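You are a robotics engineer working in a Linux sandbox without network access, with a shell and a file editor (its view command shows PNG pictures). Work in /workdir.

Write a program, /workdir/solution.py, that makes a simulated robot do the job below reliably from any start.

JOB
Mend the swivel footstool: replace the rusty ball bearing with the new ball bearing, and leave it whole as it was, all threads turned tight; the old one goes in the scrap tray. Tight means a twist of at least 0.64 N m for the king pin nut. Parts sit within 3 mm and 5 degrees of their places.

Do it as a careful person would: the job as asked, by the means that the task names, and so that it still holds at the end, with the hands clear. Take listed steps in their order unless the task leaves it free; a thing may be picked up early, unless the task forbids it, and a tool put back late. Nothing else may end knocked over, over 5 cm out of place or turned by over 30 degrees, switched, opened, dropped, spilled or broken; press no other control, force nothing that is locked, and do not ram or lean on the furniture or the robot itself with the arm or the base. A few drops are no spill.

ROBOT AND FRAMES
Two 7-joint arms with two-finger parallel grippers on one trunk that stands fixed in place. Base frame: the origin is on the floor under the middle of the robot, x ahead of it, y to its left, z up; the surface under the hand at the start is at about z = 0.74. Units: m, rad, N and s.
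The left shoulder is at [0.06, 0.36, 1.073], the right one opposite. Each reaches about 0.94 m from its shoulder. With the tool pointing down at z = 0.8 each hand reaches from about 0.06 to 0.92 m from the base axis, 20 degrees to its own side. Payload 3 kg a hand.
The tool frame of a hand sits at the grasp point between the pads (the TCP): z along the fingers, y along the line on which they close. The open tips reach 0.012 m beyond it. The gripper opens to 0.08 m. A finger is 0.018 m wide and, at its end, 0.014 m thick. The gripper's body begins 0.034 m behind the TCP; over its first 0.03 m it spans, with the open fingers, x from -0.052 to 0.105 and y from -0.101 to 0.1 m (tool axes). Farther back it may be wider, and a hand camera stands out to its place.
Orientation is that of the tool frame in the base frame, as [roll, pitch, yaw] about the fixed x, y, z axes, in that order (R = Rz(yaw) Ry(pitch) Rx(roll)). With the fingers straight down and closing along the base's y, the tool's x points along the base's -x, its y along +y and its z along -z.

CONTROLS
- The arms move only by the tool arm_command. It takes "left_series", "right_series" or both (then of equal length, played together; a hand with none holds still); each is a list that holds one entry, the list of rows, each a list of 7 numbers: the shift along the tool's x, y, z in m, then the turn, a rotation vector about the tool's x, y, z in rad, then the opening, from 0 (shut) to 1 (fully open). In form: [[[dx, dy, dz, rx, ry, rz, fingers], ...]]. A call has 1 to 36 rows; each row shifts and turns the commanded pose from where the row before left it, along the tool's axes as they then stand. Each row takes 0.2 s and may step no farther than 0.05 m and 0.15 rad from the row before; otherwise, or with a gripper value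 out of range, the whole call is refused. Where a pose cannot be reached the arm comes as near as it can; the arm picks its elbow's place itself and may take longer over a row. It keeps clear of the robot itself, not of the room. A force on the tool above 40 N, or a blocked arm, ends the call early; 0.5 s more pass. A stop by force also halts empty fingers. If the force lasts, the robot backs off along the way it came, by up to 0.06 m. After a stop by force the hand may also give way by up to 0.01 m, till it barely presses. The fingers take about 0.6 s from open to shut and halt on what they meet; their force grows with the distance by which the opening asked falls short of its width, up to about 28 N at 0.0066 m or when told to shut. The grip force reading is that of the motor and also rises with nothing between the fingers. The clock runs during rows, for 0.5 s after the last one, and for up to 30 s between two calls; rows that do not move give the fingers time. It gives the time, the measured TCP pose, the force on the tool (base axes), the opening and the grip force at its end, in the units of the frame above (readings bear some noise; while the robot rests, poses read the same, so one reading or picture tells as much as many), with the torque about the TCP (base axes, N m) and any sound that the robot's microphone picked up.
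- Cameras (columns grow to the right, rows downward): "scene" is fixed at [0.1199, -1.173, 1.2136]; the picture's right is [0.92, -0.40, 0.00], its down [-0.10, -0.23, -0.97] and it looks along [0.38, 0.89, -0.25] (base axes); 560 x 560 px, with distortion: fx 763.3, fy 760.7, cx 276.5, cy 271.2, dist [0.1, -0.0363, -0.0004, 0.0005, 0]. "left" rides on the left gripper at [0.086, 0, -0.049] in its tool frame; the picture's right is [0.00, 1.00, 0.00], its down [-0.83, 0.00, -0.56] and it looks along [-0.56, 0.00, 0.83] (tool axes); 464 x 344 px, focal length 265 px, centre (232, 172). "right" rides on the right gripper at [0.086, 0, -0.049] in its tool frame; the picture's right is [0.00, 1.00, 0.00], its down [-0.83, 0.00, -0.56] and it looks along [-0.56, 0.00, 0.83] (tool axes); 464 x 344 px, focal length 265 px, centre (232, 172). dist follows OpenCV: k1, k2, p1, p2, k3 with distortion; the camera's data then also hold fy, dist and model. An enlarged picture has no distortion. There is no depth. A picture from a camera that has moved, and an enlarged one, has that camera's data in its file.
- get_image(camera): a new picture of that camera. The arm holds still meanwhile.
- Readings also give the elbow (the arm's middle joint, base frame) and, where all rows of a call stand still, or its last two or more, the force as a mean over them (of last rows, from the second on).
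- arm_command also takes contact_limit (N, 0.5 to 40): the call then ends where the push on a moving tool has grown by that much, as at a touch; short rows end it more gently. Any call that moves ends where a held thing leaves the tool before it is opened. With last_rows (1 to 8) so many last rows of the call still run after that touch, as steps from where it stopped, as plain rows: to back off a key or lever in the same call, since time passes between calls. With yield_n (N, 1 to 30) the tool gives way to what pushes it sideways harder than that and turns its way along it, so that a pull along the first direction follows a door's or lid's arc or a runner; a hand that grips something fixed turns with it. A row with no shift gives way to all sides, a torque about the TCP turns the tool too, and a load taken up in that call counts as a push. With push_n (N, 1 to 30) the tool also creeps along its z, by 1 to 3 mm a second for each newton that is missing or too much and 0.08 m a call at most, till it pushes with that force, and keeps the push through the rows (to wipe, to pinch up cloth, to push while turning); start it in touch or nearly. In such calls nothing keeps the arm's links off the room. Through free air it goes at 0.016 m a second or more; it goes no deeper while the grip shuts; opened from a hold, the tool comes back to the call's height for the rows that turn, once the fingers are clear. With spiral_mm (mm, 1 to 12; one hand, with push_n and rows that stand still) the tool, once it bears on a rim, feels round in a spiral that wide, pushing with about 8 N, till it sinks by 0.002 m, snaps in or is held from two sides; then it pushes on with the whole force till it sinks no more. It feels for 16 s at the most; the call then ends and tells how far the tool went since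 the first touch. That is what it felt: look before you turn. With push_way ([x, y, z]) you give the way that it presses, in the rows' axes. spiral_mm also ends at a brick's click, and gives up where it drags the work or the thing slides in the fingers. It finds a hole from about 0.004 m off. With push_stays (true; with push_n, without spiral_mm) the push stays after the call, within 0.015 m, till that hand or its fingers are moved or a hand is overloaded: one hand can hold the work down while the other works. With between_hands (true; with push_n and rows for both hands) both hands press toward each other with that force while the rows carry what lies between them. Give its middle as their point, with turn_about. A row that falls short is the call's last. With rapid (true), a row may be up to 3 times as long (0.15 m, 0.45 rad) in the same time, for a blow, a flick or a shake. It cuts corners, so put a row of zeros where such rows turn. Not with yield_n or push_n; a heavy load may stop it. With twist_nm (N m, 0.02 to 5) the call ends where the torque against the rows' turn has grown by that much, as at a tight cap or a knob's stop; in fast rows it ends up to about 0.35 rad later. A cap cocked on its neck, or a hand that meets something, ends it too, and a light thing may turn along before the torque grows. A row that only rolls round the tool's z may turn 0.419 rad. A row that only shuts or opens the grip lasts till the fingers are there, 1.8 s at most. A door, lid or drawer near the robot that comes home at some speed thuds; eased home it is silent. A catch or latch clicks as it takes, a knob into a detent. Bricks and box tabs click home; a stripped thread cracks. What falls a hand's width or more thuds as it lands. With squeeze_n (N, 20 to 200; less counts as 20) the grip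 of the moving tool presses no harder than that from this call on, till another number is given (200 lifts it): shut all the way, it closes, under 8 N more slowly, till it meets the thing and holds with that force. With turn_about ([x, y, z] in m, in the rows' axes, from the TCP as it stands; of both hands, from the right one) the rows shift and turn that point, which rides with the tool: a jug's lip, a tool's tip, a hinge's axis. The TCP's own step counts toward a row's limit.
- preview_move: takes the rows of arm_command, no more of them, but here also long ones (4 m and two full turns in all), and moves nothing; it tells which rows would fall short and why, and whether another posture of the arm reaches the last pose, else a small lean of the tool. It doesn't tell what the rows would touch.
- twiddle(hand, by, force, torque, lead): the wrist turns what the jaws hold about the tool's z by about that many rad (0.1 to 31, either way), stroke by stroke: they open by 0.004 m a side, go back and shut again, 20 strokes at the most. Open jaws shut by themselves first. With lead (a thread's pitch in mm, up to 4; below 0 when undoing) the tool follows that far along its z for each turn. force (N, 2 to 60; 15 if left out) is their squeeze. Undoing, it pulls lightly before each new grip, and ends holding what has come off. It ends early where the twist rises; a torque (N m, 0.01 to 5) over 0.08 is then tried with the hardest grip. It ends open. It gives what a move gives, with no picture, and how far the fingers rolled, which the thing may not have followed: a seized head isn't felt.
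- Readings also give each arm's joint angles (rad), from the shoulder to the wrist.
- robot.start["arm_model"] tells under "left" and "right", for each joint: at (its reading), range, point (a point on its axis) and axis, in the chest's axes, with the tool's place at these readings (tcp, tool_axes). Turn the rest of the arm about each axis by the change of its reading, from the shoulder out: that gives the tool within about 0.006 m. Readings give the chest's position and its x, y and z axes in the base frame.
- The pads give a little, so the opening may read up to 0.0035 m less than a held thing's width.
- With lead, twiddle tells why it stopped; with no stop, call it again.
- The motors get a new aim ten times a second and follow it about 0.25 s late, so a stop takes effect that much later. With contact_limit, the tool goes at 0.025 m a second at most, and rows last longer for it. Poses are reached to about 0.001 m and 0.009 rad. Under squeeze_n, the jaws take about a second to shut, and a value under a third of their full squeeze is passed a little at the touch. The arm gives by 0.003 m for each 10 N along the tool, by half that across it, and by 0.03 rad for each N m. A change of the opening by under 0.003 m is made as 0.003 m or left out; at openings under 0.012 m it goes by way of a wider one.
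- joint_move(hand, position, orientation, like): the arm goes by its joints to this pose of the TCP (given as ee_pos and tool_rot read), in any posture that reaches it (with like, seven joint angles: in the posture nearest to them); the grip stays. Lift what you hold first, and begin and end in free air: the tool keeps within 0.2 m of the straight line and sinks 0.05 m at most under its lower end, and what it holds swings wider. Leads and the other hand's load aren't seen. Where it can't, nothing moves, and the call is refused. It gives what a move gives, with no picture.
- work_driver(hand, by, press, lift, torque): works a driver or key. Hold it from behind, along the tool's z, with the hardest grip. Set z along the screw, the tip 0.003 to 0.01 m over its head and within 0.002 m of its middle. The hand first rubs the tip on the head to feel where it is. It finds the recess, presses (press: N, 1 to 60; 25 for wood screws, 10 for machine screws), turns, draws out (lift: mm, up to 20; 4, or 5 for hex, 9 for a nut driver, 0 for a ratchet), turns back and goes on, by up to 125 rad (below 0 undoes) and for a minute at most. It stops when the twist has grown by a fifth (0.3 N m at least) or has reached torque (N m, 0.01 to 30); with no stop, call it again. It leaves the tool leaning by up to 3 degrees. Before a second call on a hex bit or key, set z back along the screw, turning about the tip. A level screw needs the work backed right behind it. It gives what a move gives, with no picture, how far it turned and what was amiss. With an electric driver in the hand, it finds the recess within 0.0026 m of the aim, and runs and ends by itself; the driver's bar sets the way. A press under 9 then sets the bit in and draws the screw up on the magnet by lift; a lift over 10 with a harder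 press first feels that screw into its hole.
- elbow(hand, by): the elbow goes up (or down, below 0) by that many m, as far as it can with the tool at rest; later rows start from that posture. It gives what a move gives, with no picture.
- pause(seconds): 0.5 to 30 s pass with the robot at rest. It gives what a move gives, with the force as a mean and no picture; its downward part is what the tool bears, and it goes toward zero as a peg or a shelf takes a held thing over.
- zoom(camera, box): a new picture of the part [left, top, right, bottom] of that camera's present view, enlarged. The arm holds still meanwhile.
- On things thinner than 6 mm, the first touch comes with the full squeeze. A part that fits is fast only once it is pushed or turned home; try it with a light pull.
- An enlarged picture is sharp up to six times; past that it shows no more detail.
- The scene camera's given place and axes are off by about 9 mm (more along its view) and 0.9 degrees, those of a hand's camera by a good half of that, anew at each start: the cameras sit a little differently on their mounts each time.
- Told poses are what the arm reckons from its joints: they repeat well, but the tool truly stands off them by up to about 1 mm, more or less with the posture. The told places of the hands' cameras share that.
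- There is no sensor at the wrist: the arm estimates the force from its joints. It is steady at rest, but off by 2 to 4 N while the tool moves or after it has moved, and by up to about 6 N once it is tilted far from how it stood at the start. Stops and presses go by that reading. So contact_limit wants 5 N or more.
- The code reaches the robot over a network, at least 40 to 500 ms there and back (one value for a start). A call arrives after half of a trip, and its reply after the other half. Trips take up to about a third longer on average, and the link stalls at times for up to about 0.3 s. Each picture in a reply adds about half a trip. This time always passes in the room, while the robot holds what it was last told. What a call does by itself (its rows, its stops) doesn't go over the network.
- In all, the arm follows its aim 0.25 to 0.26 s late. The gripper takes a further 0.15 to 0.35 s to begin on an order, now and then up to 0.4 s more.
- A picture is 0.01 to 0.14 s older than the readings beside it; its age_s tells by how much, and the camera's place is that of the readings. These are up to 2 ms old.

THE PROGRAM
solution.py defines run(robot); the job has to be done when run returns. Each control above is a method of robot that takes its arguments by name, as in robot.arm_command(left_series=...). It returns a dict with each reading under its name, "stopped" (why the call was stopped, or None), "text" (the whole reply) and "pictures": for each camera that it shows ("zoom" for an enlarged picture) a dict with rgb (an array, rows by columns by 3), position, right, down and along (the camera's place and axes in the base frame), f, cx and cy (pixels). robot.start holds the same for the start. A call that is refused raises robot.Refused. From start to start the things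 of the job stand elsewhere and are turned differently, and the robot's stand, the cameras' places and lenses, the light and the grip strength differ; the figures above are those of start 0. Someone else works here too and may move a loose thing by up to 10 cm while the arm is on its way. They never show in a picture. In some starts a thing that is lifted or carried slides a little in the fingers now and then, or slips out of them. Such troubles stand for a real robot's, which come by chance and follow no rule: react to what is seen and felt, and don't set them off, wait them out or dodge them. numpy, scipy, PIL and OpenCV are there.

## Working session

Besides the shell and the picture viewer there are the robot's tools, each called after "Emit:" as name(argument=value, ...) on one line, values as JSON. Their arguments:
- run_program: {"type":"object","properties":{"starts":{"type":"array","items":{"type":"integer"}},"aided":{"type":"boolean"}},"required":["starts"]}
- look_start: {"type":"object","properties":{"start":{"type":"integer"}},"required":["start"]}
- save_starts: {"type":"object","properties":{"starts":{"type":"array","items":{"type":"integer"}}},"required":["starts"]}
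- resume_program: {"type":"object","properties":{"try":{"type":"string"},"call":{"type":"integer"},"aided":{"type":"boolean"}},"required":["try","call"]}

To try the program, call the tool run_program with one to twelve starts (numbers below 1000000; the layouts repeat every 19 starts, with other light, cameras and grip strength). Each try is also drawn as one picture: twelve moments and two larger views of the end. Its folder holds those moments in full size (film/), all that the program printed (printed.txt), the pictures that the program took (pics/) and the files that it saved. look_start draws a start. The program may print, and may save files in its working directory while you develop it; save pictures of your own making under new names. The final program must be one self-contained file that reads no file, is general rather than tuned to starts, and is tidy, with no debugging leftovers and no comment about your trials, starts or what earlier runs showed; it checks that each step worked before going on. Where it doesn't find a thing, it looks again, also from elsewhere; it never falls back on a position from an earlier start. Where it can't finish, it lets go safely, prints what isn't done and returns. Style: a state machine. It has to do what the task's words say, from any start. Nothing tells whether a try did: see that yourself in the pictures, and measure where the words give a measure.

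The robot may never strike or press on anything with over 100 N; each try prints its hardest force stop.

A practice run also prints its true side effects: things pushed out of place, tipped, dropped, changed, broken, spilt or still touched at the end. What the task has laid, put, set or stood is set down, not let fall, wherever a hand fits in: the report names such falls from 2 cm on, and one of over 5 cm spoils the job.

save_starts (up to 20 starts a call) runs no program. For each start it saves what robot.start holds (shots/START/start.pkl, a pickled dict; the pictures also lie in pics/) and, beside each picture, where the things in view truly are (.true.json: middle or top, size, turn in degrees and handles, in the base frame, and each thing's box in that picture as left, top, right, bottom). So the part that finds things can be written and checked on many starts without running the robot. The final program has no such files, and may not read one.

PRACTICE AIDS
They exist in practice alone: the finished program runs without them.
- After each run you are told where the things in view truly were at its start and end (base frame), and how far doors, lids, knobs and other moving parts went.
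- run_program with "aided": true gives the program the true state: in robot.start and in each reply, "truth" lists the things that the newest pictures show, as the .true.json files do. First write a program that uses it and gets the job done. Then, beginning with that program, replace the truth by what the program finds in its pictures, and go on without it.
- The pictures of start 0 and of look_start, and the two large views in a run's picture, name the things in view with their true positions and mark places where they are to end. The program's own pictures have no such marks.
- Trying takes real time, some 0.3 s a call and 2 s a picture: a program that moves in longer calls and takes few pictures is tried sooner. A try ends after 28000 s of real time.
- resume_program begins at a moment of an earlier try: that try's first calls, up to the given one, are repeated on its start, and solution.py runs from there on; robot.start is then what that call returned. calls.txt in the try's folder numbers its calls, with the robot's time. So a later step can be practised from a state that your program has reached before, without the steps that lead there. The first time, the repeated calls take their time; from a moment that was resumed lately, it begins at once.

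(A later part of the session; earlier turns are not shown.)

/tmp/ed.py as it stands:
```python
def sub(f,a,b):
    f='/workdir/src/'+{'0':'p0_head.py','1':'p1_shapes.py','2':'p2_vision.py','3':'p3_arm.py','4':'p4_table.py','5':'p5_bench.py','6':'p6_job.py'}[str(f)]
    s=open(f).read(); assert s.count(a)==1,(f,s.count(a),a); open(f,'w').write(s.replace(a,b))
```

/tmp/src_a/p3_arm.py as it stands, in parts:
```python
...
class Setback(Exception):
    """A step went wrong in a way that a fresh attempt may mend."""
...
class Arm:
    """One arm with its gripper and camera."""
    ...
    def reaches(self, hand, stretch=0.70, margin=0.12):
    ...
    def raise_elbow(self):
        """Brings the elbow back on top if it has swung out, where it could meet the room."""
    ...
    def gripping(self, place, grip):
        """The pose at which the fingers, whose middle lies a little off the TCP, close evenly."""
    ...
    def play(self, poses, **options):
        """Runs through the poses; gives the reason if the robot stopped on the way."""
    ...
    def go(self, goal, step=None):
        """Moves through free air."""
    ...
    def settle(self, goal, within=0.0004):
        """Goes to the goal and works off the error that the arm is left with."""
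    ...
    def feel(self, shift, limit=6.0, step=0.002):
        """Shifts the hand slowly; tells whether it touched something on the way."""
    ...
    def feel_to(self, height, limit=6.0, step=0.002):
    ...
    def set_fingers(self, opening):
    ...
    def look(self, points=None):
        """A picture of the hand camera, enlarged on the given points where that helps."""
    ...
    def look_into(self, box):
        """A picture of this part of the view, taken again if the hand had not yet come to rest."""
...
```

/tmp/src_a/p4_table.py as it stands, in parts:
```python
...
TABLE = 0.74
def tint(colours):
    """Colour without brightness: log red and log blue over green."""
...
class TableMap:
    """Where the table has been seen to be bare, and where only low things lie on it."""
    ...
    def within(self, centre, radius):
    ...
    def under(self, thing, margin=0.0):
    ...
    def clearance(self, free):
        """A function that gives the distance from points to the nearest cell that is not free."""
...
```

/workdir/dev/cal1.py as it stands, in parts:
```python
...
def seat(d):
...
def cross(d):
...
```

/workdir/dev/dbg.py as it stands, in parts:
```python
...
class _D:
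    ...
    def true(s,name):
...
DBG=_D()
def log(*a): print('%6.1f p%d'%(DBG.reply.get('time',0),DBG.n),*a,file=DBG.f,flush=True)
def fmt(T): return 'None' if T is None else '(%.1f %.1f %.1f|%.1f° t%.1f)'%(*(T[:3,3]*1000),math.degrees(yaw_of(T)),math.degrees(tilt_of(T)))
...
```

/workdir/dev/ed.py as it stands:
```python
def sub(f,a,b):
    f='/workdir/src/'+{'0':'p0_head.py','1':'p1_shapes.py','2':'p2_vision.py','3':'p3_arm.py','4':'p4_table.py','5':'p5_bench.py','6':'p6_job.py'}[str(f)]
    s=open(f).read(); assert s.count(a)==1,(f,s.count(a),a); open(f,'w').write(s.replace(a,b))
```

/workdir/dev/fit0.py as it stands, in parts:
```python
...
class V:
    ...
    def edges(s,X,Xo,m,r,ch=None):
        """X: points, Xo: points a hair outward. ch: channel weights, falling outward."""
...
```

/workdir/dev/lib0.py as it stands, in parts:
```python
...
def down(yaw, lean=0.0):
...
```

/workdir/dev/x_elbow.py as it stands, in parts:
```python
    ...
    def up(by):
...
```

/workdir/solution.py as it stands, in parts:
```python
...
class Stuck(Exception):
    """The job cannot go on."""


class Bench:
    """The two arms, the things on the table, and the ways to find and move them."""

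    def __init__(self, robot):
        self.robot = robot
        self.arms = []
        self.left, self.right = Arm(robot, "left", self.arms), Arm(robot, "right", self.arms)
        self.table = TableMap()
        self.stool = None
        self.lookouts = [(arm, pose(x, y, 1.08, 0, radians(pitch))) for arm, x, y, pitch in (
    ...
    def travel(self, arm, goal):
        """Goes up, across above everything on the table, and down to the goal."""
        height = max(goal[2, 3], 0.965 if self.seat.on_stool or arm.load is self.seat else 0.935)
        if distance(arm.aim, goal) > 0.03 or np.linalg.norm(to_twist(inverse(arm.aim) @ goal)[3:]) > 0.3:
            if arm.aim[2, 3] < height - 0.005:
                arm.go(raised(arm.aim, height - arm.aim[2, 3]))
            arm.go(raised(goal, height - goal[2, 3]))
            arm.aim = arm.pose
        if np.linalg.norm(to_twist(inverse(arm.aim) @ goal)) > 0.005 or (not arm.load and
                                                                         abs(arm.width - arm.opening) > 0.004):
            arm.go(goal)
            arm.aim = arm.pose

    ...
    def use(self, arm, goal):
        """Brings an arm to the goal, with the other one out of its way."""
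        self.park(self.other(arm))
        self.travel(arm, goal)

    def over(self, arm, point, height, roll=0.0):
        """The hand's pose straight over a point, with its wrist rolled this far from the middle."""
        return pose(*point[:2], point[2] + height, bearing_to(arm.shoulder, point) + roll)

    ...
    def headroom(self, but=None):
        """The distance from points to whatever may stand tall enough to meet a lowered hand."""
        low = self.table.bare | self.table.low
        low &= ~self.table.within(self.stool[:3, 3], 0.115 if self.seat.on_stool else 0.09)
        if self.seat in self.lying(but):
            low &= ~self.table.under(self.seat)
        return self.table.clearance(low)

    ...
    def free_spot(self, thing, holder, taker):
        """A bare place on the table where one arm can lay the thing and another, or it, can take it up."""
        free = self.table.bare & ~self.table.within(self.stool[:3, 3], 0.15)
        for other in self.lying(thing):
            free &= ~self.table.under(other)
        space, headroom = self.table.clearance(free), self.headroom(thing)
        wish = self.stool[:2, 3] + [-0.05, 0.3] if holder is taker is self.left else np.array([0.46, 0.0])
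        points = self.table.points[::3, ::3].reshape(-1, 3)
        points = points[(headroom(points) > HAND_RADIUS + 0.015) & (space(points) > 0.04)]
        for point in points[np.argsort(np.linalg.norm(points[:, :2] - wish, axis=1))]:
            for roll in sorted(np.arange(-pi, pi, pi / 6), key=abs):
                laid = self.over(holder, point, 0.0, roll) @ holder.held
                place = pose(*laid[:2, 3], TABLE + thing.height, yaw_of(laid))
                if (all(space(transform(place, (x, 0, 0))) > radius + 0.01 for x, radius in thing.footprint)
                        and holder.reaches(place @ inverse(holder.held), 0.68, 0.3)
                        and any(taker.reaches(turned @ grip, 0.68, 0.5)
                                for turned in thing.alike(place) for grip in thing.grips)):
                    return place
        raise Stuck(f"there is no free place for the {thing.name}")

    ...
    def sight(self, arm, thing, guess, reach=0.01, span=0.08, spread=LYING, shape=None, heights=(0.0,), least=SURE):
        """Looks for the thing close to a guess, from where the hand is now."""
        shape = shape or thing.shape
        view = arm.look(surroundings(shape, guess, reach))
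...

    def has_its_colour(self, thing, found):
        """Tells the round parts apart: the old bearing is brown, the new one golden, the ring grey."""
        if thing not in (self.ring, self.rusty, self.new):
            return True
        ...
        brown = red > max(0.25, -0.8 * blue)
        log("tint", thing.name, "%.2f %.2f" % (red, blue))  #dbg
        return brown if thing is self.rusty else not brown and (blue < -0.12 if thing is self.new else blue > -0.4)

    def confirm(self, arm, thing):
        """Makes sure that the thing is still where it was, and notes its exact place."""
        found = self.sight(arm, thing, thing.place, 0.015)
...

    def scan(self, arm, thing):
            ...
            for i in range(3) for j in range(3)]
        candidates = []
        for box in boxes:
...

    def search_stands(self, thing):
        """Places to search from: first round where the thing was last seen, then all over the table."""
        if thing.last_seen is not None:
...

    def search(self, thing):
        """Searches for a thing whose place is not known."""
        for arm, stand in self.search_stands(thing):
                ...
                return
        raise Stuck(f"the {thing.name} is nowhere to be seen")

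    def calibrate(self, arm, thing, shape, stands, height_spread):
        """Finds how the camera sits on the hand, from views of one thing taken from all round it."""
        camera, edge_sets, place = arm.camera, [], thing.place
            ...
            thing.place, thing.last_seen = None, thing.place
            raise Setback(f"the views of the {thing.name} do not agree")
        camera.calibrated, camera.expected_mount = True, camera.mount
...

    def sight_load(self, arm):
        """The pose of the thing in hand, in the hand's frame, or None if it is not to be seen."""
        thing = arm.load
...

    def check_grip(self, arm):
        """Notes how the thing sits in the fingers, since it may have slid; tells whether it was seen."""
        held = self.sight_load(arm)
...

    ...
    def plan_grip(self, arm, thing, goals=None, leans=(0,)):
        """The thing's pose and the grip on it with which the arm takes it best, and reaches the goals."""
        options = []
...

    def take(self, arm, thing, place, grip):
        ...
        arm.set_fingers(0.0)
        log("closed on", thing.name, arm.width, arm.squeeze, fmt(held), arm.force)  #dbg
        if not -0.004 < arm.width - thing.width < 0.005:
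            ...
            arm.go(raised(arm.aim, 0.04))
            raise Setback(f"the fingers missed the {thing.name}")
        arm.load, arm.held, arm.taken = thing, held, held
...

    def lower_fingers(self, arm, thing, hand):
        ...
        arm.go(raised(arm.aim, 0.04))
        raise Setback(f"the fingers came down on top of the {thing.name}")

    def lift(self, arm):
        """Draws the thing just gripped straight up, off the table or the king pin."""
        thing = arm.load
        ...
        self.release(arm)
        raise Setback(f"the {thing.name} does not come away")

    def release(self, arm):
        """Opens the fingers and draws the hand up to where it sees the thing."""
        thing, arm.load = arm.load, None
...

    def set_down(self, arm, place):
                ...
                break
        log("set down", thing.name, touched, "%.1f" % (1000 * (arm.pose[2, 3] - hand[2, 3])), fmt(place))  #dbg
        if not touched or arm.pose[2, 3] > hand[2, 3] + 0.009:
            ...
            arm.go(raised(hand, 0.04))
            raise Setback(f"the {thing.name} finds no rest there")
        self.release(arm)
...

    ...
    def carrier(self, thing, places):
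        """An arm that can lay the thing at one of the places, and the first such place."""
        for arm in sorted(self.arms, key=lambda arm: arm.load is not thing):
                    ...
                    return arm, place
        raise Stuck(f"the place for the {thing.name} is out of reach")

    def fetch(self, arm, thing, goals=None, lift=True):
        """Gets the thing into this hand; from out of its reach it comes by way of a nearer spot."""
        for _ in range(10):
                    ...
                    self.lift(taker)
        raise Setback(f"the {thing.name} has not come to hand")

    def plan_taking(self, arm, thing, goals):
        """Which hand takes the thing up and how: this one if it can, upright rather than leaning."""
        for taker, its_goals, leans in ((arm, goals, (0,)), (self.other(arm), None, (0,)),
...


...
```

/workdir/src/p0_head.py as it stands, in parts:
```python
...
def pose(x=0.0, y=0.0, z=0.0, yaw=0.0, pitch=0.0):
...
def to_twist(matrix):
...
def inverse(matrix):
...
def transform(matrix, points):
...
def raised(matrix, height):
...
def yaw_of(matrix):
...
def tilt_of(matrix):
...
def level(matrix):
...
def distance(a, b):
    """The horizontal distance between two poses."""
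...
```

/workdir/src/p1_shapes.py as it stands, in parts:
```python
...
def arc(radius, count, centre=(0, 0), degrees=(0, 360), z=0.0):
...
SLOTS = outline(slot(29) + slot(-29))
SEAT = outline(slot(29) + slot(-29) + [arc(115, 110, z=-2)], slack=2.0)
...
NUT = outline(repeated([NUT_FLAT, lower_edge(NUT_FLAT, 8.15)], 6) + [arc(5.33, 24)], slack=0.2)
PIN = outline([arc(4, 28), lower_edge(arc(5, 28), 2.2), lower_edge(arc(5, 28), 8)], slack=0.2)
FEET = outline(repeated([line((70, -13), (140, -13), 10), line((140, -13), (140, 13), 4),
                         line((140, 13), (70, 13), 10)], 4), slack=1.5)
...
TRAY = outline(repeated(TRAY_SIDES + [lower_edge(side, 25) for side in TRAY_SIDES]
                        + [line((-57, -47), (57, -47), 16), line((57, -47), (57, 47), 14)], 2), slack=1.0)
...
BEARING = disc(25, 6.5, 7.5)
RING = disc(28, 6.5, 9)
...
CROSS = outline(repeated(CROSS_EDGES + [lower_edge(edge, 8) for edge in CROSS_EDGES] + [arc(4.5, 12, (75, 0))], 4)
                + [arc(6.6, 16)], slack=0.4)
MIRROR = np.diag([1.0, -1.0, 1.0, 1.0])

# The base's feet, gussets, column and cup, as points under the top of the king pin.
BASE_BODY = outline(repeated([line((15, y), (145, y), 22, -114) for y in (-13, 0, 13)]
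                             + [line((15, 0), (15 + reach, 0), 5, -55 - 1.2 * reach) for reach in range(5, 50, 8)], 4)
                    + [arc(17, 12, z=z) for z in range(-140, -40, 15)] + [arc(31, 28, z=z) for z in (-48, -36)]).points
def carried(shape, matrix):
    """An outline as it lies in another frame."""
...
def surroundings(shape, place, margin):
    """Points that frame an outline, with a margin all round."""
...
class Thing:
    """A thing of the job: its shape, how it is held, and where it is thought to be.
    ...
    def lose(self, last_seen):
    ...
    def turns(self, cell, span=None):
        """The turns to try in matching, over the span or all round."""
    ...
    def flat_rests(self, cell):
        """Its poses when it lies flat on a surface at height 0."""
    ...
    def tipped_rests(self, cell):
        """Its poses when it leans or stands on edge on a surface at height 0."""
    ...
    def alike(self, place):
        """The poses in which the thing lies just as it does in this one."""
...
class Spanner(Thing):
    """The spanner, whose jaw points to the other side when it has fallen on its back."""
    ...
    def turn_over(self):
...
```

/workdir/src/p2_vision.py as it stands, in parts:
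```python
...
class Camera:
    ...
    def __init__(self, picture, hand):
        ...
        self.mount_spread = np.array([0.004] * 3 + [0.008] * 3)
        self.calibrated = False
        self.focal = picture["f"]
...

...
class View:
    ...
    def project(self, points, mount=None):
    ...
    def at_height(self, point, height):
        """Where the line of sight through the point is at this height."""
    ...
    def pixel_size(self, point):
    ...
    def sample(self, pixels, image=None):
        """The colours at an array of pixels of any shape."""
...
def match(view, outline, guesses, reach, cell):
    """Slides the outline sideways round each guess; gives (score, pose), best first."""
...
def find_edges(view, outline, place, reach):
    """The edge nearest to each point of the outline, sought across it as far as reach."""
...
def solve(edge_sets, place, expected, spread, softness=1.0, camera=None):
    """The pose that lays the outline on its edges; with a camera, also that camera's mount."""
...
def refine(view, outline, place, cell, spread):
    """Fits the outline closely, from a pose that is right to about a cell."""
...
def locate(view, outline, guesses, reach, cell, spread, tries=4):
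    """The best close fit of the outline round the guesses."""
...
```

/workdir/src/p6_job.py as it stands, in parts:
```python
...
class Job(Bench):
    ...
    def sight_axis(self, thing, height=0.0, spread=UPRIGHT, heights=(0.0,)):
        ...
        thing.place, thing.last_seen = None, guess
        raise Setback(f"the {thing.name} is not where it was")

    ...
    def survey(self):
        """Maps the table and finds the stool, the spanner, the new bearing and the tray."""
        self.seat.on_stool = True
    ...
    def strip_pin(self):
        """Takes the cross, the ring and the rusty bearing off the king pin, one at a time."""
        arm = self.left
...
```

View /tmp/a.png

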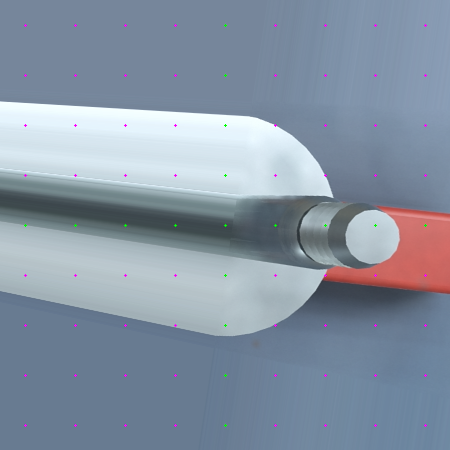

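```bash
cd /workdir && cat > src/p5_bench.py <<'E'
# ---------------------------------------------------------------- finding and handling

PIN_TOP = 0.884
TIPS = 0.012
TIP_GAP = 0.0016
HAND_RADIUS = 0.115
HAND_OUTLINE = [(x, side * y, 0) for side in (-1, 1)
                for x, y in ((0.052, 0.03), (0.032, 0.1), (-0.032, 0.1), (-0.105, 0.03))]
LEDGES = (TABLE, TABLE + 0.035, TABLE + 0.125)
SURE = 0.55

# How far a pose may stray from the expected one: along x, y, z, and about them.
UPRIGHT = [0.01, 0.01, 0.0001, 0.001, 0.001, 0.1]
LYING = [0.01, 0.01, 0.0015, 0.01, 0.01, 0.1]
ROUGHLY = [0.01, 0.01, 0.008, 0.02, 0.02, 0.1]
ASKEW = [0.015, 0.015, 0.015, 0.15, 0.15, 0.15]
IN_HAND = [0.005, 0.001, 0.003, 0.01, 0.1, 0.03]
PIVOTED = [0.005, 0.001, 0.0001, 0.01, 0.1, 0.03]


class Stuck(Exception):
    """The job cannot go on."""


def tip_height(hand, opening):
    """The height of the fingertips' lowest corner."""
    corners = list(product((-0.009, 0.009), (-opening / 2 - 0.014, opening / 2 + 0.014), [-TIPS]))
    return transform(hand, corners)[:, 2].min()


def hand_room(hand, width, opening, points):
    """The least gap to the table or these points, for a hand that comes in along its axis and shuts to this width."""
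    x, y, z = transform(inverse(hand), points).T
    parts = ((-0.01, 0.01, width / 2 or -1, opening / 2 + 0.016, -TIPS),
             (-0.011, 0.011, -1, opening / 2 + 0.035, 0.015),
             (-0.033, 0.033, -1, 0.1, 0.034), (-0.105, 0.052, -1, 0.035, 0.034))
    gaps = [np.max([back - x, x - front, inner - abs(y), abs(y) - outer, bottom - z], axis=0).min()
            for back, front, inner, outer, bottom in parts]
    return min(*gaps, transform(hand @ pose(z=0.034), HAND_OUTLINE)[:, 2].min() - TABLE - 0.004)


class Bench:
    """The two arms, the things on the table, and the ways to find and move them."""

    def __init__(self, robot):
        self.robot = robot
        self.arms = []
        self.left, self.right = Arm(robot, "left", self.arms), Arm(robot, "right", self.arms)
        self.table = TableMap()
        self.stool = None
        self.lookouts = [(arm, pose(x, y, 1.08, 0, radians(pitch))) for arm, x, y, pitch in (
            (self.right, 0.48, -0.16, 34), (self.right, 0.68, -0.14, 26),
            (self.left, 0.48, 0.36, 34), (self.left, 0.68, 0.28, 26))]

        leaning = [(tilt, 0) for tilt in (15, 30, 45, 60, 80)]
        self.seat = Thing("seat", SEAT, 0.046, 0.002, 2 * pi, [(0, 0.12)], seated=0.025, detail=SLOTS,
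                          grips=[pose(z=-0.008, yaw=yaw) for yaw in (0, pi)], width=0.030, standoff=0.11,
                          tumbles=product((12, 25, 38, 52), range(0, 180, 20)))
        self.nut = Thing("nut", NUT, 0.0082, 0.0004, pi / 3, [(0, 0.04)], seated=0.0,
                         grips=[pose(z=0.005, yaw=pi / 6)], width=0.017, standoff=0.045, tumbles=[(30, 0), (90, 0)])
        self.cross = Thing("cross", CROSS, 0.008, 0.0012, pi / 2, [(0, 0.095)], seated=-0.009, standoff=0.1,
                           grips=[pose(z=0.005, yaw=(k + 0.5) * pi / 2) for k in range(4)], width=0.052,
                           tumbles=product((12, 25, 40, 55), (0, 30, 60)))
        self.ring = Thing("ring", RING, 0.009, 0.0007, 0, [(0, 0.057)], seated=-0.017,
                          grips=[pose(z=0.0042)], width=0.056, tumbles=leaning)
        self.rusty, self.new = (Thing(name, BEARING, 0.009, 0.0007, 0, [(0, 0.054)], seated=-0.027,
                                      grips=[pose(z=0.0042)], width=0.050, tumbles=leaning)
                                for name in ("rusty bearing", "new bearing"))
        self.spanner = Spanner()
        self.tray = Thing("tray", TRAY, 0.025, 0.0015, pi, [(0, 0.085)])
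        self.pin = Thing("king pin", PIN, 0.0, 0.0003, 0, [(0, 0.12)], seated=0.0)
        self.base = Thing("base", FEET, 0.03, 0.002, pi / 2, [(0, 0.14)])
        self.things = [self.seat, self.nut, self.cross, self.ring, self.rusty, self.new, self.spanner, self.tray,
                       self.pin]

    # ---- getting about

    def other(self, arm):
        return self.right if arm is self.left else self.left

    def safe_height(self, arm):
        """The height at which the hand and its load pass over everything on the table."""
        tops = [thing.points()[:, 2].max() for thing in self.things if thing.place is not None]
        return max([PIN_TOP, *tops]) + (0.08 if arm.load is self.seat else 0.051)

    def travel(self, arm, goal):
        """Goes up, across above everything on the table, and down to the goal."""
        height = self.safe_height(arm)
        if distance(arm.aim, goal) > 0.03 or angle_between(arm.aim, goal) > 0.3:
            if arm.aim[2, 3] < height - 0.005:
                arm.go(raised(arm.aim, height - arm.aim[2, 3]))
            arm.raise_elbow()
            arm.go(raised(goal, max(0.0, height - goal[2, 3])))
            arm.aim = arm.pose
        if np.linalg.norm(to_twist(inverse(arm.aim) @ goal)) > 0.005 or (not arm.load and
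                                                                         abs(arm.width - arm.opening) > 0.004):
            arm.go(goal)
            arm.aim = arm.pose

    def park(self, arm):
        rest = pose(0.36, math.copysign(0.45, arm.shoulder[1]), 1.06)
        if distance(arm.aim, rest) > 0.02:
            self.travel(arm, rest)

    def use(self, arm, goal):
        """Brings an arm to the goal, with the other one out of its way."""
        self.park(self.other(arm))
        self.travel(arm, goal)

    def over(self, arm, point, height, roll=0.0):
        """The hand's pose straight over a point, with its wrist rolled this far from the middle."""
        return pose(*point[:2], point[2] + height, bearing_to(arm.shoulder, point) + roll)

    # ---- room on the table

    def lying(self, but=None):
        return [thing for thing in self.things if thing.place is not None and not thing.on_stool and thing is not but]

    def is_askew(self, thing):
        """Tells whether a loose thing leans, or lies on top of another."""
        return not thing.on_stool and (tilt_of(thing.place) > 0.01
                                       or thing.place[2, 3] > TABLE + thing.height + 0.001)

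    def obstacles(self, but):
        """Points on the stool's base and on all the other things whose places are known."""
        base = pose(*self.stool[:3, 3], yaw_of(self.base.place))
        return np.vstack([transform(base, BASE_BODY)]
                         + [thing.points() for thing in self.things if thing.place is not None and thing is not but])

    def headroom(self, but=None):
        """The distance from points to whatever may stand tall enough to meet a lowered hand."""
        low = self.table.bare | self.table.low
        low &= ~self.table.within(self.stool[:3, 3], 0.115 if self.seat.on_stool else 0.09)
        if self.seat in self.lying(but):
            low &= ~self.table.under(self.seat)
        return self.table.clearance(low)

    def rate_hands(self, arm, hands, thing, width, opening):
        """A cost for each pose of the hand at the thing: low where it has room, endless where it cannot go."""
        headroom, obstacles = self.headroom(thing), self.obstacles(thing)
        costs = np.full(len(hands), np.inf)
        for index, hand in enumerate(hands):
            above = hand @ pose(z=thing.standoff)
            way_in = [hand] + [raised(above, rise) for rise in np.arange(0.0, max(0.01, 0.99 - above[2, 3]), 0.03)]
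            if tilt_of(hand) > radians(56) or not arm.reaches(hand) or not arm.reaches(way_in[-1], 0.712):
                continue
            cost = 0.1 * abs(arm.roll(hand)) + 3 * tilt_of(hand)
            cost += sum(angle_between(hand, failed) < radians(25) for failed in thing.failed_grips)
            if not thing.on_stool:
                room = min(hand_room(stop, width, opening, obstacles) for stop in [raised(hand, 0.03), *way_in])
                if room < -0.001 or tip_height(hand, opening) < TABLE - 0.003:
                    continue
                cost += 150 * max(0.0, 0.008 - room)
            if hand[2, 3] < TABLE + 0.08:
                cost += 40 * max(0.0, 0.04 - headroom(transform(hand, HAND_OUTLINE)).min())
            costs[index] = cost
        return costs

    def free_spot(self, thing, holder, taker):
        """A bare place on the table where one arm can lay the thing and another, or it, can take it up."""
        free = self.table.bare & ~self.table.within(self.stool[:3, 3], 0.15)
        for other in self.lying(thing):
            free &= ~self.table.under(other)
        space, headroom = self.table.clearance(free), self.headroom(thing)
        wish = self.stool[:2, 3] + [-0.05, 0.3] if holder is taker is self.left else np.array([0.46, 0.0])
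        points = self.table.points[::3, ::3].reshape(-1, 3)
        points = points[(headroom(points) > HAND_RADIUS + 0.015) & (space(points) > 0.04)]
        for point in points[np.argsort(np.linalg.norm(points[:, :2] - wish, axis=1))]:
            for roll in sorted(np.arange(-pi, pi, pi / 6), key=abs):
                laid = self.over(holder, point, 0.0, roll) @ holder.held
                place = pose(*laid[:2, 3], TABLE + thing.height, yaw_of(laid))
                if (all(space(transform(place, (x, 0, 0))) > radius + 0.01 for x, radius in thing.footprint)
                        and holder.reaches(place @ inverse(holder.held), 0.68, 0.3)
                        and any(taker.reaches(turned @ grip, 0.68, 0.5)
                                for turned in thing.alike(place) for grip in thing.grips)):
                    return place
        raise Stuck(f"there is no free place for the {thing.name}")

    # ---- looking

    def sight(self, arm, thing, guess, reach=0.01, span=0.08, spread=LYING, shape=None, heights=(0.0,), least=SURE):
        """Looks for the thing close to a guess, from where the hand is now."""
        view = arm.look(surroundings(shape or thing.shape, guess, reach))
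        cell = max(thing.cell, view.pixel_size(guess[:3, 3]))
        guesses = [guess @ pose(z=height, yaw=turn) for turn in thing.turns(cell, span) for height in heights]
        found = locate(view, shape or thing.shape, guesses, reach, cell, spread)
        if shape is None and found.quality > 0.4:
            found = self.right_way_round(thing, found, cell, spread)
        log("sight", arm.side, thing.name, fmt(found.place), "q%.2f" % found.quality, "off", np.round(1000 * (found.place - guess)[:3, 3], 1), DBG.true(thing.name))  #dbg
        return found if found.quality >= least and self.has_its_colour(thing, found) else None

    def right_way_round(self, thing, found, cell, spread):
        """The seat's two ends look nearly alike, and so do the spanner's two faces: takes the better fit."""
        if thing is self.seat:
            shape, guess = thing.shape, found.place @ pose(yaw=pi)
        elif thing is self.spanner:
            shape, guess = carried(thing.shape, MIRROR), found.place
        else:
            return found
        other = locate(found.edges.view, shape, [guess @ pose(yaw=turn) for turn in (-0.02, 0, 0.02)],
                       0.008, cell, spread)
        log("other way", thing.name, "%.2f against %.2f" % (other.quality, found.quality))  #dbg
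        if other.quality < found.quality + 0.04:
            return found
        if thing is self.spanner:
            thing.turn_over()
        return other

    def has_its_colour(self, thing, found):
        """Tells the round parts apart: the old bearing is brown, the new one golden, the ring grey."""
        if thing not in (self.ring, self.rusty, self.new):
            return True
        view = found.edges.view
        face = tint(view.sample(view.project(transform(found.place, arc(22.5e-3, 24)[0]))))
        red, blue = np.median(face, axis=0) - np.median(view.camera.table_tints, axis=0)
        brown = red > max(0.25, -0.8 * blue)
        log("tint", thing.name, "%.2f %.2f" % (red, blue))  #dbg
        return brown if thing is self.rusty else not brown and (blue < -0.12 if thing is self.new else blue > -0.4)

    def note(self, thing, place):
        """Notes a thing's pose; if it lies flat on the table as far as a camera can tell, it is taken to do so."""
        if thing.on_stool or tilt_of(place) < radians(3):
            place = level(place)
            if abs(place[2, 3] - TABLE - thing.height) < 0.003:
                place[2, 3] = TABLE + thing.height
        thing.place = place

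    def confirm(self, arm, thing):
        """Makes sure that the thing is still where it was, and notes its exact place."""
        found = self.sight(arm, thing, thing.place, 0.015, spread=ASKEW if self.is_askew(thing) else LYING)
        if not found:
            thing.lose(thing.place)
            raise Setback(f"the {thing.name} is not where it was")
        turn = 0.0 if thing.period else yaw_of(inverse(found.place) @ thing.place)
        self.note(thing, found.place @ pose(yaw=turn))

    def tiles(self, arm, thing):
        """Nine overlapping parts of the camera's view, each as a picture and a point in its middle."""
        camera, whole = arm.camera, arm.look() if thing.cell > 0.0005 else None
        for corner in product(range(3), repeat=2):
            corner = np.array(corner) * camera.size // 4
            view = whole or arm.look_into([*corner.tolist(), *(corner + camera.size // 2).tolist()])
            yield view, transform(view.pose(), [*((corner + camera.size / 4 - camera.centre) / camera.focal), 1])

    def candidates(self, tiles, thing, rests, spread):
        """The best fits of the thing in the tiles, in any of these poses, best first and one for each place."""
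        cell, centre = 2.5 * thing.cell, thing.shape.points.mean(0)
        apart = 0.3 * np.ptp(thing.shape.points[:, 0])
        matches = []
        for view, middle in tiles:
            guesses = [pose(*view.at_height(middle, rest[2, 3])[:2]) @ rest @ pose(*-centre[:2]) for rest in rests]
            to_eye = view.pose()[:3, 3] - middle
            guesses = [guess for guess in guesses if guess[:3, 2] @ to_eye > 0.2 * np.linalg.norm(to_eye)]
            if guesses:
                reach = 0.3 * (view.pose()[2, 3] - rests[0][2, 3])
                matches += [(*found, view) for found in match(view, thing.shape, guesses, 0.9 * reach, cell)]
        fits, spots = [], np.zeros((0, 3))
        for score, guess, view in sorted(matches, key=lambda found: -found[0]):
            spot = view.at_height(transform(guess, centre), TABLE)
            if score < 0.3 or len(fits) == 40:
                break
            if (np.linalg.norm(spots - spot, axis=1) < apart).sum() < 5 and not self.is_taken(view, spot, thing):
                fit = refine(view, thing.shape, guess, cell, spread)
                fits.append(refine(view, thing.shape, fit.place, max(thing.cell, view.pixel_size(spot)), spread))
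                spots = np.vstack([spots, spot])
        order = sorted(range(len(fits)), key=lambda index: -fits[index].quality)
        return [fits[index] for rank, index in enumerate(order)
                if not (np.linalg.norm(spots[order[:rank]] - spots[index], axis=1) < apart).any()]

    def is_taken(self, view, spot, thing):
        """Tells whether a round part is looked for where the stool's cup or another round part is seen."""
        if thing.period or thing.on_stool:
            return False
        known = [other.place[:3, 3] for other in (self.ring, self.rusty, self.new) if other.place is not None]
        if self.stool is not None:
            known.append(self.stool[:3, 3] - [0, 0, 0.036])
        return any(np.linalg.norm(view.at_height(point, TABLE) - spot) < 0.01 for point in known)

    def scan(self, arm, thing, fallen=False):
        """Searches the camera's whole view for the thing; after a fall it may lean, or lie on top of another."""
        tiles, cell = list(self.tiles(arm, thing)), 2.5 * thing.cell
        flat = thing.flat_rests(cell)
        ground = PIN_TOP + thing.seated - thing.height if thing.on_stool else TABLE
        rounds = [([raised(rest, ground) for rest in flat], ROUGHLY, 0.75 if fallen else SURE)]
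        if fallen:
            rounds.append(([raised(rest, ledge) for ledge in LEDGES for rest in flat + thing.tipped_rests(cell)
                            if ledge == TABLE or tilt_of(rest) < radians(20)], ASKEW, 0.62))
        for rests, spread, least in rounds:
            for fit in self.candidates(tiles, thing, rests, spread)[:3]:
                log("candidate", thing.name, fmt(fit.place), "q%.2f" % fit.quality)  #dbg
                found = fit.quality > 0.4 and self.sight(arm, thing, fit.place, 0.006, 0.03, spread, least=least)
                if found:
                    self.note(thing, found.place if fallen else pose(*found.place[:2, 3], ground + thing.height,
                                                                     yaw_of(found.place)))
                    self.table.low |= self.table.under(thing, 0.09 if thing.on_stool else 0.01)
                    return True
        return False

    def search_stands(self, thing):
        """Places to search from: first round where the thing was last seen, then all over the table."""
        if thing.last_seen is not None:
            room = self.table.clearance(self.table.bare | self.table.low)
            for shift in ((0, 0), (-0.14, 0), (0, 0.2), (0, -0.2), (0.14, 0)):
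                target = np.r_[thing.last_seen[:2, 3] + shift, 1.05]
                arm = min(self.arms, key=lambda arm: np.linalg.norm(target - arm.shoulder) + 0.2 * bool(arm.load))
                for point in np.linspace(target, (0.5, 0.1, 1.05), 10):
                    stand = self.over(arm, point, 0.0) @ pose(pitch=radians(24))
                    if room(point) > HAND_RADIUS and arm.reaches(stand):
                        yield arm, stand
                        break
        for shift in ((0, 0), (-0.03, 0.1), (-0.03, -0.1)):
            yield from ((arm, pose(*shift) @ lookout) for arm, lookout in self.lookouts)

    def search(self, thing):
        """Searches for a thing whose place is not known."""
        for arm, stand in self.search_stands(thing):
            if not arm.load:
                arm.opening = arm.FULL_OPENING
            self.use(arm, stand)
            if self.scan(arm, thing, arm.camera.calibrated and bool(thing.tumbles) and not thing.on_stool):
                return
        raise Stuck(f"the {thing.name} is nowhere to be seen")

    def calibrate(self, arm, thing, shape, stands, height_spread):
        """Finds how the camera sits on the hand, from views of one thing taken from all round it."""
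        camera, edge_sets, place = arm.camera, [], thing.place
        spread = [0.05, 0.05, height_spread, 0.003, 0.003, 0.2]
        reach, heights = (0.004, (0.0,)) if camera.calibrated else (0.02, (-0.007, 0.0, 0.007))
        for roll, back, height in stands:
            middle = transform(place, shape.points.mean(0) * [1, 1, 0])
            hand = self.over(arm, middle, height, radians(roll)) @ pose(back)
            if arm.reaches(hand):
                arm.go(hand) if edge_sets else self.use(arm, hand)
                found = self.sight(arm, thing, place, reach, 0.04, ROUGHLY, shape, heights)
                if found:
                    edge_sets.append(found.edges)
                    for softness in (30, 8, 2):
                        place = solve(edge_sets, place, thing.place, spread, softness, camera)
        if len(edge_sets) >= 4:
            edge_sets = [find_edges(edges.view, shape, place, thing.cell) for edges in edge_sets]
            place = solve(edge_sets, place, thing.place, spread, 1.0, camera)
        log("calibrated", arm.side, camera.mount * 1000, fmt(place), [round(float(e.quality), 2) for e in edge_sets])  #dbg
        if len(edge_sets) < 4 or np.median([edges.quality for edges in edge_sets]) < 0.35:
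            camera.mount = camera.expected_mount
            thing.lose(thing.place)
            raise Setback(f"the views of the {thing.name} do not agree")
        camera.calibrated, camera.expected_mount = True, camera.mount
        camera.mount_spread = np.array([0.001] * 3 + [0.004] * 3)
        thing.place = level(place)

    def sight_load(self, arm):
        """The pose of the thing in hand, in the hand's frame, or None if it is not to be seen."""
        thing = arm.load
        shape = carried(thing.detail, arm.held)
        view = arm.look(surroundings(shape, arm.pose, 0.006))
        spread, slides = (PIVOTED, [0.0]) if thing is self.spanner else (IN_HAND, np.arange(-0.006, 0.003, 0.002))
        for drops, pitches in (([0.0], [0]), (slides, range(-24, 25, 3))):
            guesses = [view.hand @ pose(z=drop, pitch=radians(pitch)) for drop in drops for pitch in pitches]
            found = locate(view, shape, guesses, 0.007, min(thing.cell, 0.0007), spread, min(len(guesses), 8))
            if found.quality > 0.8:
                break
        slide = inverse(view.hand) @ found.place
        log("grip", thing.name, fmt(slide @ arm.held), "q%.2f" % found.quality, "slide", np.round(1000 * slide[:3, 3], 1), "%.1f°" % math.degrees(to_twist(slide)[4]), "w", arm.width, DBG.true(thing.name))  #dbg
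        return slide @ arm.held if found.quality >= 0.4 else None

    def check_grip(self, arm):
        """Notes how the thing sits in the fingers, since it may have slid; tells whether it was seen."""
        held = self.sight_load(arm)
        if held is not None:
            arm.held = held
            if arm.load is not self.spanner:
                arm.midline = float(np.clip(held[1, 3], -0.003, 0.003))
        return held is not None

    # ---- taking and laying down

    def plan_grip(self, arm, thing, goals=None, leans=(0,)):
        """The thing's pose and the grip on it with which the arm takes it best, and reaches the goals."""
        grips = [grip @ pose(pitch=radians(lean)) for lean in leans for grip in thing.grips]
        options = [(place, grip) for grip in grips if all(arm.reaches(goal @ grip) for goal in goals or ())
                   for place in thing.alike(thing.place)]
        costs = self.rate_hands(arm, [place @ grip for place, grip in options], thing, thing.width,
                                min(thing.width + 0.018, arm.FULL_OPENING))
        return options[costs.argmin()] if np.isfinite(costs).any() else None

    def plan_taking(self, arm, thing, goals):
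        """Which hand takes the thing up and how: this one if it can, upright rather than leaning."""
        leans, other = (0, -10, -18, 15, 30), self.other(arm)
        for taker, its_goals, its_leans in ((arm, goals, (0,)), (other, None, (0,)),
                                            (arm, None, leans), (other, None, leans)):
            plan = self.plan_grip(taker, thing, its_goals, its_leans)
            if plan:
                return taker, *plan
        return None

    def take(self, arm, thing, place, grip):
        """Looks at the thing once more from close by, and grips it."""
        thing.failed_grips.append(place @ grip)
        arm.opening = min(thing.width + 0.018, arm.FULL_OPENING)
        self.use(arm, place @ grip @ pose(z=thing.standoff))
        thing.place = place
        self.confirm(arm, thing)
        if angle_between(thing.place, place) > radians(10):
            arm.go(raised(arm.aim, 0.02))
            return
        hand = arm.gripping(thing.place, grip) @ pose(z=-0.002 if self.is_askew(thing) else 0.0)
        hand = raised(hand, max(0.0, TABLE + TIP_GAP - tip_height(hand, arm.opening)))
        self.lower_fingers(arm, thing, hand, 0.025 if thing is self.seat else thing.height + 0.006)
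        held = inverse(arm.pose) @ thing.place
        arm.set_fingers(0.0)
        log("closed on", thing.name, arm.width, arm.squeeze, fmt(held), arm.force)  #dbg
        if not -0.004 < arm.width - thing.width < 0.005:
            arm.set_fingers(thing.width + 0.018)
            arm.go(arm.aim @ pose(z=thing.standoff))
            raise Setback(f"the fingers missed the {thing.name}")
        arm.load, arm.held, arm.taken = thing, held, held
        thing.failed_grips = []
        if thing.home is None:
            thing.home = thing.place

    def lower_fingers(self, arm, thing, hand, depth):
        """Lowers the open fingers round the thing by this depth, feeling for anything in their way."""
        arm.settle(hand @ pose(z=depth), 0.0007)
        for _ in range(2):
            touched = arm.feel(-hand[:3, 2] * arm.short_of(hand), 6.0, 0.0012)
            if not touched or arm.short_of(hand) < 0.0035:
                log("lowered", touched, "%.1f" % (1000 * arm.short_of(hand)), "tips %.1f" % (1000 * (tip_height(arm.pose, arm.opening) - TABLE)))  #dbg
                if touched:
                    arm.go(arm.pose @ pose(z=0.0012))
                return
        arm.go(arm.aim @ pose(z=0.04))
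        raise Setback(f"the fingers came down on top of the {thing.name}")

    def lift(self, arm):
        """Draws the thing just gripped straight up, off the table or the king pin."""
        thing = arm.load
        top = arm.pose[2, 3] + (0.025 + max(0.0, thing.height - thing.seated) if thing.on_stool else 0.033)
        for _ in range(4):
            if not arm.feel_to(top, 15.0, 0.004):
                was_loose, thing.place, thing.on_stool = not thing.on_stool, None, False
                if was_loose:
                    self.carry_clear(arm)
                return
        arm.go(raised(thing.place @ inverse(arm.held), 0.001), 0.002)
        self.release(arm)
        raise Setback(f"the {thing.name} does not come away")

    def carry_clear(self, arm):
        """Brings a fallen thing out from under the top of the stool, and level again."""
        load = arm.aim @ arm.held
        points = np.vstack([transform(load, arm.load.shape.points), transform(arm.aim, HAND_OUTLINE)])
        gap = np.linalg.norm(points[:, :2] - self.stool[:2, 3], axis=1).min()
        if gap < 0.1 and points[:, 2].min() < PIN_TOP - 0.02:
            outward = pose(yaw=bearing_to(self.stool[:3, 3], arm.aim[:3, 3]))[:3, 0]
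            arm.feel(outward * (0.1 - gap), 15.0, 0.005)
        if tilt_of(load) > radians(15):
            arm.go(raised(arm.aim, max(0.0, self.safe_height(arm) - arm.aim[2, 3])))
            arm.go(level(arm.aim @ arm.held) @ inverse(arm.held))

    def release(self, arm):
        """Opens the fingers and draws the hand up to where it sees the thing."""
        thing, arm.load = arm.load, None
        thing.place = level(arm.pose @ arm.held)
        arm.set_fingers(thing.width + 0.012)
        arm.go(raised(arm.aim, 0.02), 0.007)
        arm.go(raised(arm.aim, thing.standoff - 0.02))

    def set_down(self, arm, place):
        """Lays the thing in hand at the place, lowering it until it is borne or the fingertips are all but down."""
        thing = arm.load
        self.use(arm, raised(place @ inverse(arm.held), 0.04))
        self.check_grip(arm)
        hand = place @ inverse(arm.held)
        slack = tip_height(hand, thing.width) - (place[2, 3] - thing.height) - TIP_GAP + 0.0005
        arm.go(raised(hand, 0.012))
        for _ in range(3):
            touched = arm.feel_to(hand[2, 3] - min(slack, 0.012), 6.0, 0.0015)
            if not touched or arm.pose[2, 3] < hand[2, 3] + 0.003:
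                break
        log("set down", thing.name, touched, "%.1f" % (1000 * (arm.pose[2, 3] - hand[2, 3])), fmt(place))  #dbg
        if arm.pose[2, 3] > hand[2, 3] + 0.009 if touched else slack > 0.012:
            self.table.bare &= ~self.table.within(place[:3, 3], 0.06)
            arm.go(raised(hand, 0.04))
            raise Setback(f"the {thing.name} finds no rest there")
        self.release(arm)
        thing.place[2, 3] = place[2, 3]
        self.confirm(arm, thing)

    def put_aside(self, arm, taker=None):
        self.set_down(arm, self.free_spot(arm.load, arm, taker or arm))

    def way_out(self, thing):
        """The shift that brings a thing best into the open; one that stands on edge is tipped over."""
        points, others = thing.points()[::2, :2], KDTree(self.obstacles(thing)[:, :2])
        ways, lengths = [pose(yaw=yaw)[:3, 0] for yaw in np.arange(0, 2 * pi, pi / 12)], (0.03, 0.05, 0.08)
        if tilt_of(thing.place) > radians(72):
            ways, lengths = [way for way in ways if abs(way @ thing.place[:3, 2]) > 0.85], (0.03,)

        def worth(shift):
            gaps = [np.minimum(others.query(points + share * shift[:2])[0], 0.06) for share in (0.3, 0.65, 1.0)]
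            remote = np.linalg.norm(points.mean(0) + shift[:2] - (0.5, 0.2))
            return np.mean(gaps) + np.min(gaps, axis=1).mean() - 0.3 * max(0.25, remote)

        return max((way * length for way in ways for length in lengths), key=worth)

    def drag(self, thing):
        """Presses the shut fingertips on a thing that they cannot get round, and draws it into the open."""
        points, shift = thing.points(), self.way_out(thing)
        middle = points.mean(0)
        spots = middle + 0.7 * (points[::len(points) // 14] - middle)
        options = []
        for arm in (arm for arm in self.arms if not arm.load):
            hands = [self.over(arm, spot, TIPS + 0.002, roll) @ pose(pitch=radians(lean))
                     for spot in spots for roll in np.arange(-pi, pi, pi / 6) for lean in (0, -18, 25)]
            hands = [hand for hand in hands if arm.reaches(pose(*shift) @ hand)]
            costs = self.rate_hands(arm, hands, thing, 0.0, 0.0)
            options += [(cost + 30 * np.linalg.norm(np.cross(hand[:3, 3] - middle, shift / np.linalg.norm(shift))[2]),
                         arm, hand) for cost, hand in zip(costs, hands) if np.isfinite(cost)]
        if not options:
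            raise Stuck(f"the {thing.name} is out of reach")
        _, arm, hand = min(options, key=lambda option: option[0])
        log("drag", thing.name, fmt(thing.place), arm.side, fmt(hand), shift * 1000)  #dbg
        near = points[np.linalg.norm(points[:, :2] - hand[:2, 3], axis=1) < 0.035]
        arm.opening = 0.0
        self.use(arm, hand @ pose(z=thing.standoff))
        arm.go(hand @ pose(z=near[:, 2].max(initial=0.0) + TIPS + 0.008 - hand[2, 3]))
        if arm.feel(-hand[:3, 2] * (arm.short_of(hand) + 0.006), 6.0, 0.0015):
            log("pressed", fmt(arm.pose), arm.force)  #dbg
            arm.play(arm.route(pose(*shift) @ arm.aim, 0.003), push_n=8.0)
            log("dragged", fmt(arm.pose), arm.force)  #dbg
        thing.lose(pose(*shift) @ thing.place)
        thing.failed_grips = []
        arm.aim = arm.pose
        arm.go(arm.aim @ pose(z=thing.standoff), 0.01)

    def carrier(self, thing, places):
        """An arm that can lay the thing at one of the places, and the first such place."""
        for arm in sorted(self.arms, key=lambda arm: arm.load is not thing):
            grips = [inverse(arm.held)] if arm.load is thing else thing.grips
            for place in places:
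                if any(arm.reaches(place @ grip) and arm.reaches(raised(place @ grip, 0.2)) for grip in grips):
                    return arm, place
        raise Stuck(f"the place for the {thing.name} is out of reach")

    def fetch(self, arm, thing, goals=None, lift=True):
        """Gets the thing into this hand; from out of its reach it comes by way of a nearer spot."""
        for _ in range(12):
            holder = next((holder for holder in self.arms if holder.load is thing), None)
            if holder is arm and tilt_of(arm.taken) < radians(3) and all(
                    arm.reaches(goal @ inverse(arm.held), 0.71, 0.05) for goal in goals or ()):
                return
            if holder:
                self.put_aside(holder, arm)
            elif arm.load:
                self.put_aside(arm)
            elif thing.place is None:
                self.search(thing)
            else:
                self.pick_up(arm, thing, goals, lift)
        raise Setback(f"the {thing.name} has not come to hand")

    def pick_up(self, arm, thing, goals=None, lift=True):
        """Takes the thing with this hand or else the other; drags it clear if neither gets a grip on it."""
        plan = self.plan_taking(arm, thing, goals)
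        if plan and (thing.on_stool or len(thing.failed_grips) < 3):
            taker, place, grip = plan
            self.take(taker, thing, place, grip)
            if taker.load and (lift or not thing.on_stool):
                self.lift(taker)
        elif thing.on_stool:
            raise Stuck(f"the {thing.name} is out of reach")
        else:
            self.drag(thing)


E
cat > /tmp/e3.py <<'E'
import sys,re; sys.path.insert(0,'/workdir/dev')
from ed import sub
sub(0,'''def bearing_to(''','''def angle_between(a, b):
    return math.acos(np.clip(((a[:3, :3] * b[:3, :3]).sum() - 1) / 2, -1.0, 1.0))


def bearing_to(''')
sub(0,'''    matrix = np.eye(4)
    matrix[:3, :3] = Rotation.from_euler("ZY", [yaw, pitch]).as_matrix()
    matrix[:3, 3] = x, y, z
    return matrix
''','''    cos, sin, cos_pitch, sin_pitch = math.cos(yaw), math.sin(yaw), math.cos(pitch), math.sin(pitch)
    return np.array([[cos * cos_pitch, -sin, cos * sin_pitch, x], [sin * cos_pitch, cos, sin * sin_pitch, y],
                     [-sin_pitch, 0.0, cos_pitch, z], [0.0, 0.0, 0.0, 1.0]])
''')
sub(3,'''    def route(self, goal, step):''','''    def short_of(self, hand):
        """How far the hand has yet to go along its axis to this pose."""
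        return (self.pose - hand)[:3, 3] @ hand[:3, 2]

    def route(self, goal, step):''')
sub(3,'''            lost.place, lost.last_seen, lost.on_stool = None, self.pose, False
''','''            lost.lose(self.pose)
            lost.on_stool = False
''')
sub(2,'''        self.calibrated = False
''','''        self.calibrated = False
        self.table_tints = []
''')
sub(4,'''        self.bare |= cv2''','''        if patch.any():
            view.camera.table_tints.append(np.median(tints[patch], axis=0))
        self.bare |= cv2''')
E
python3 /tmp/e3.py
```

```text
(no output)
```

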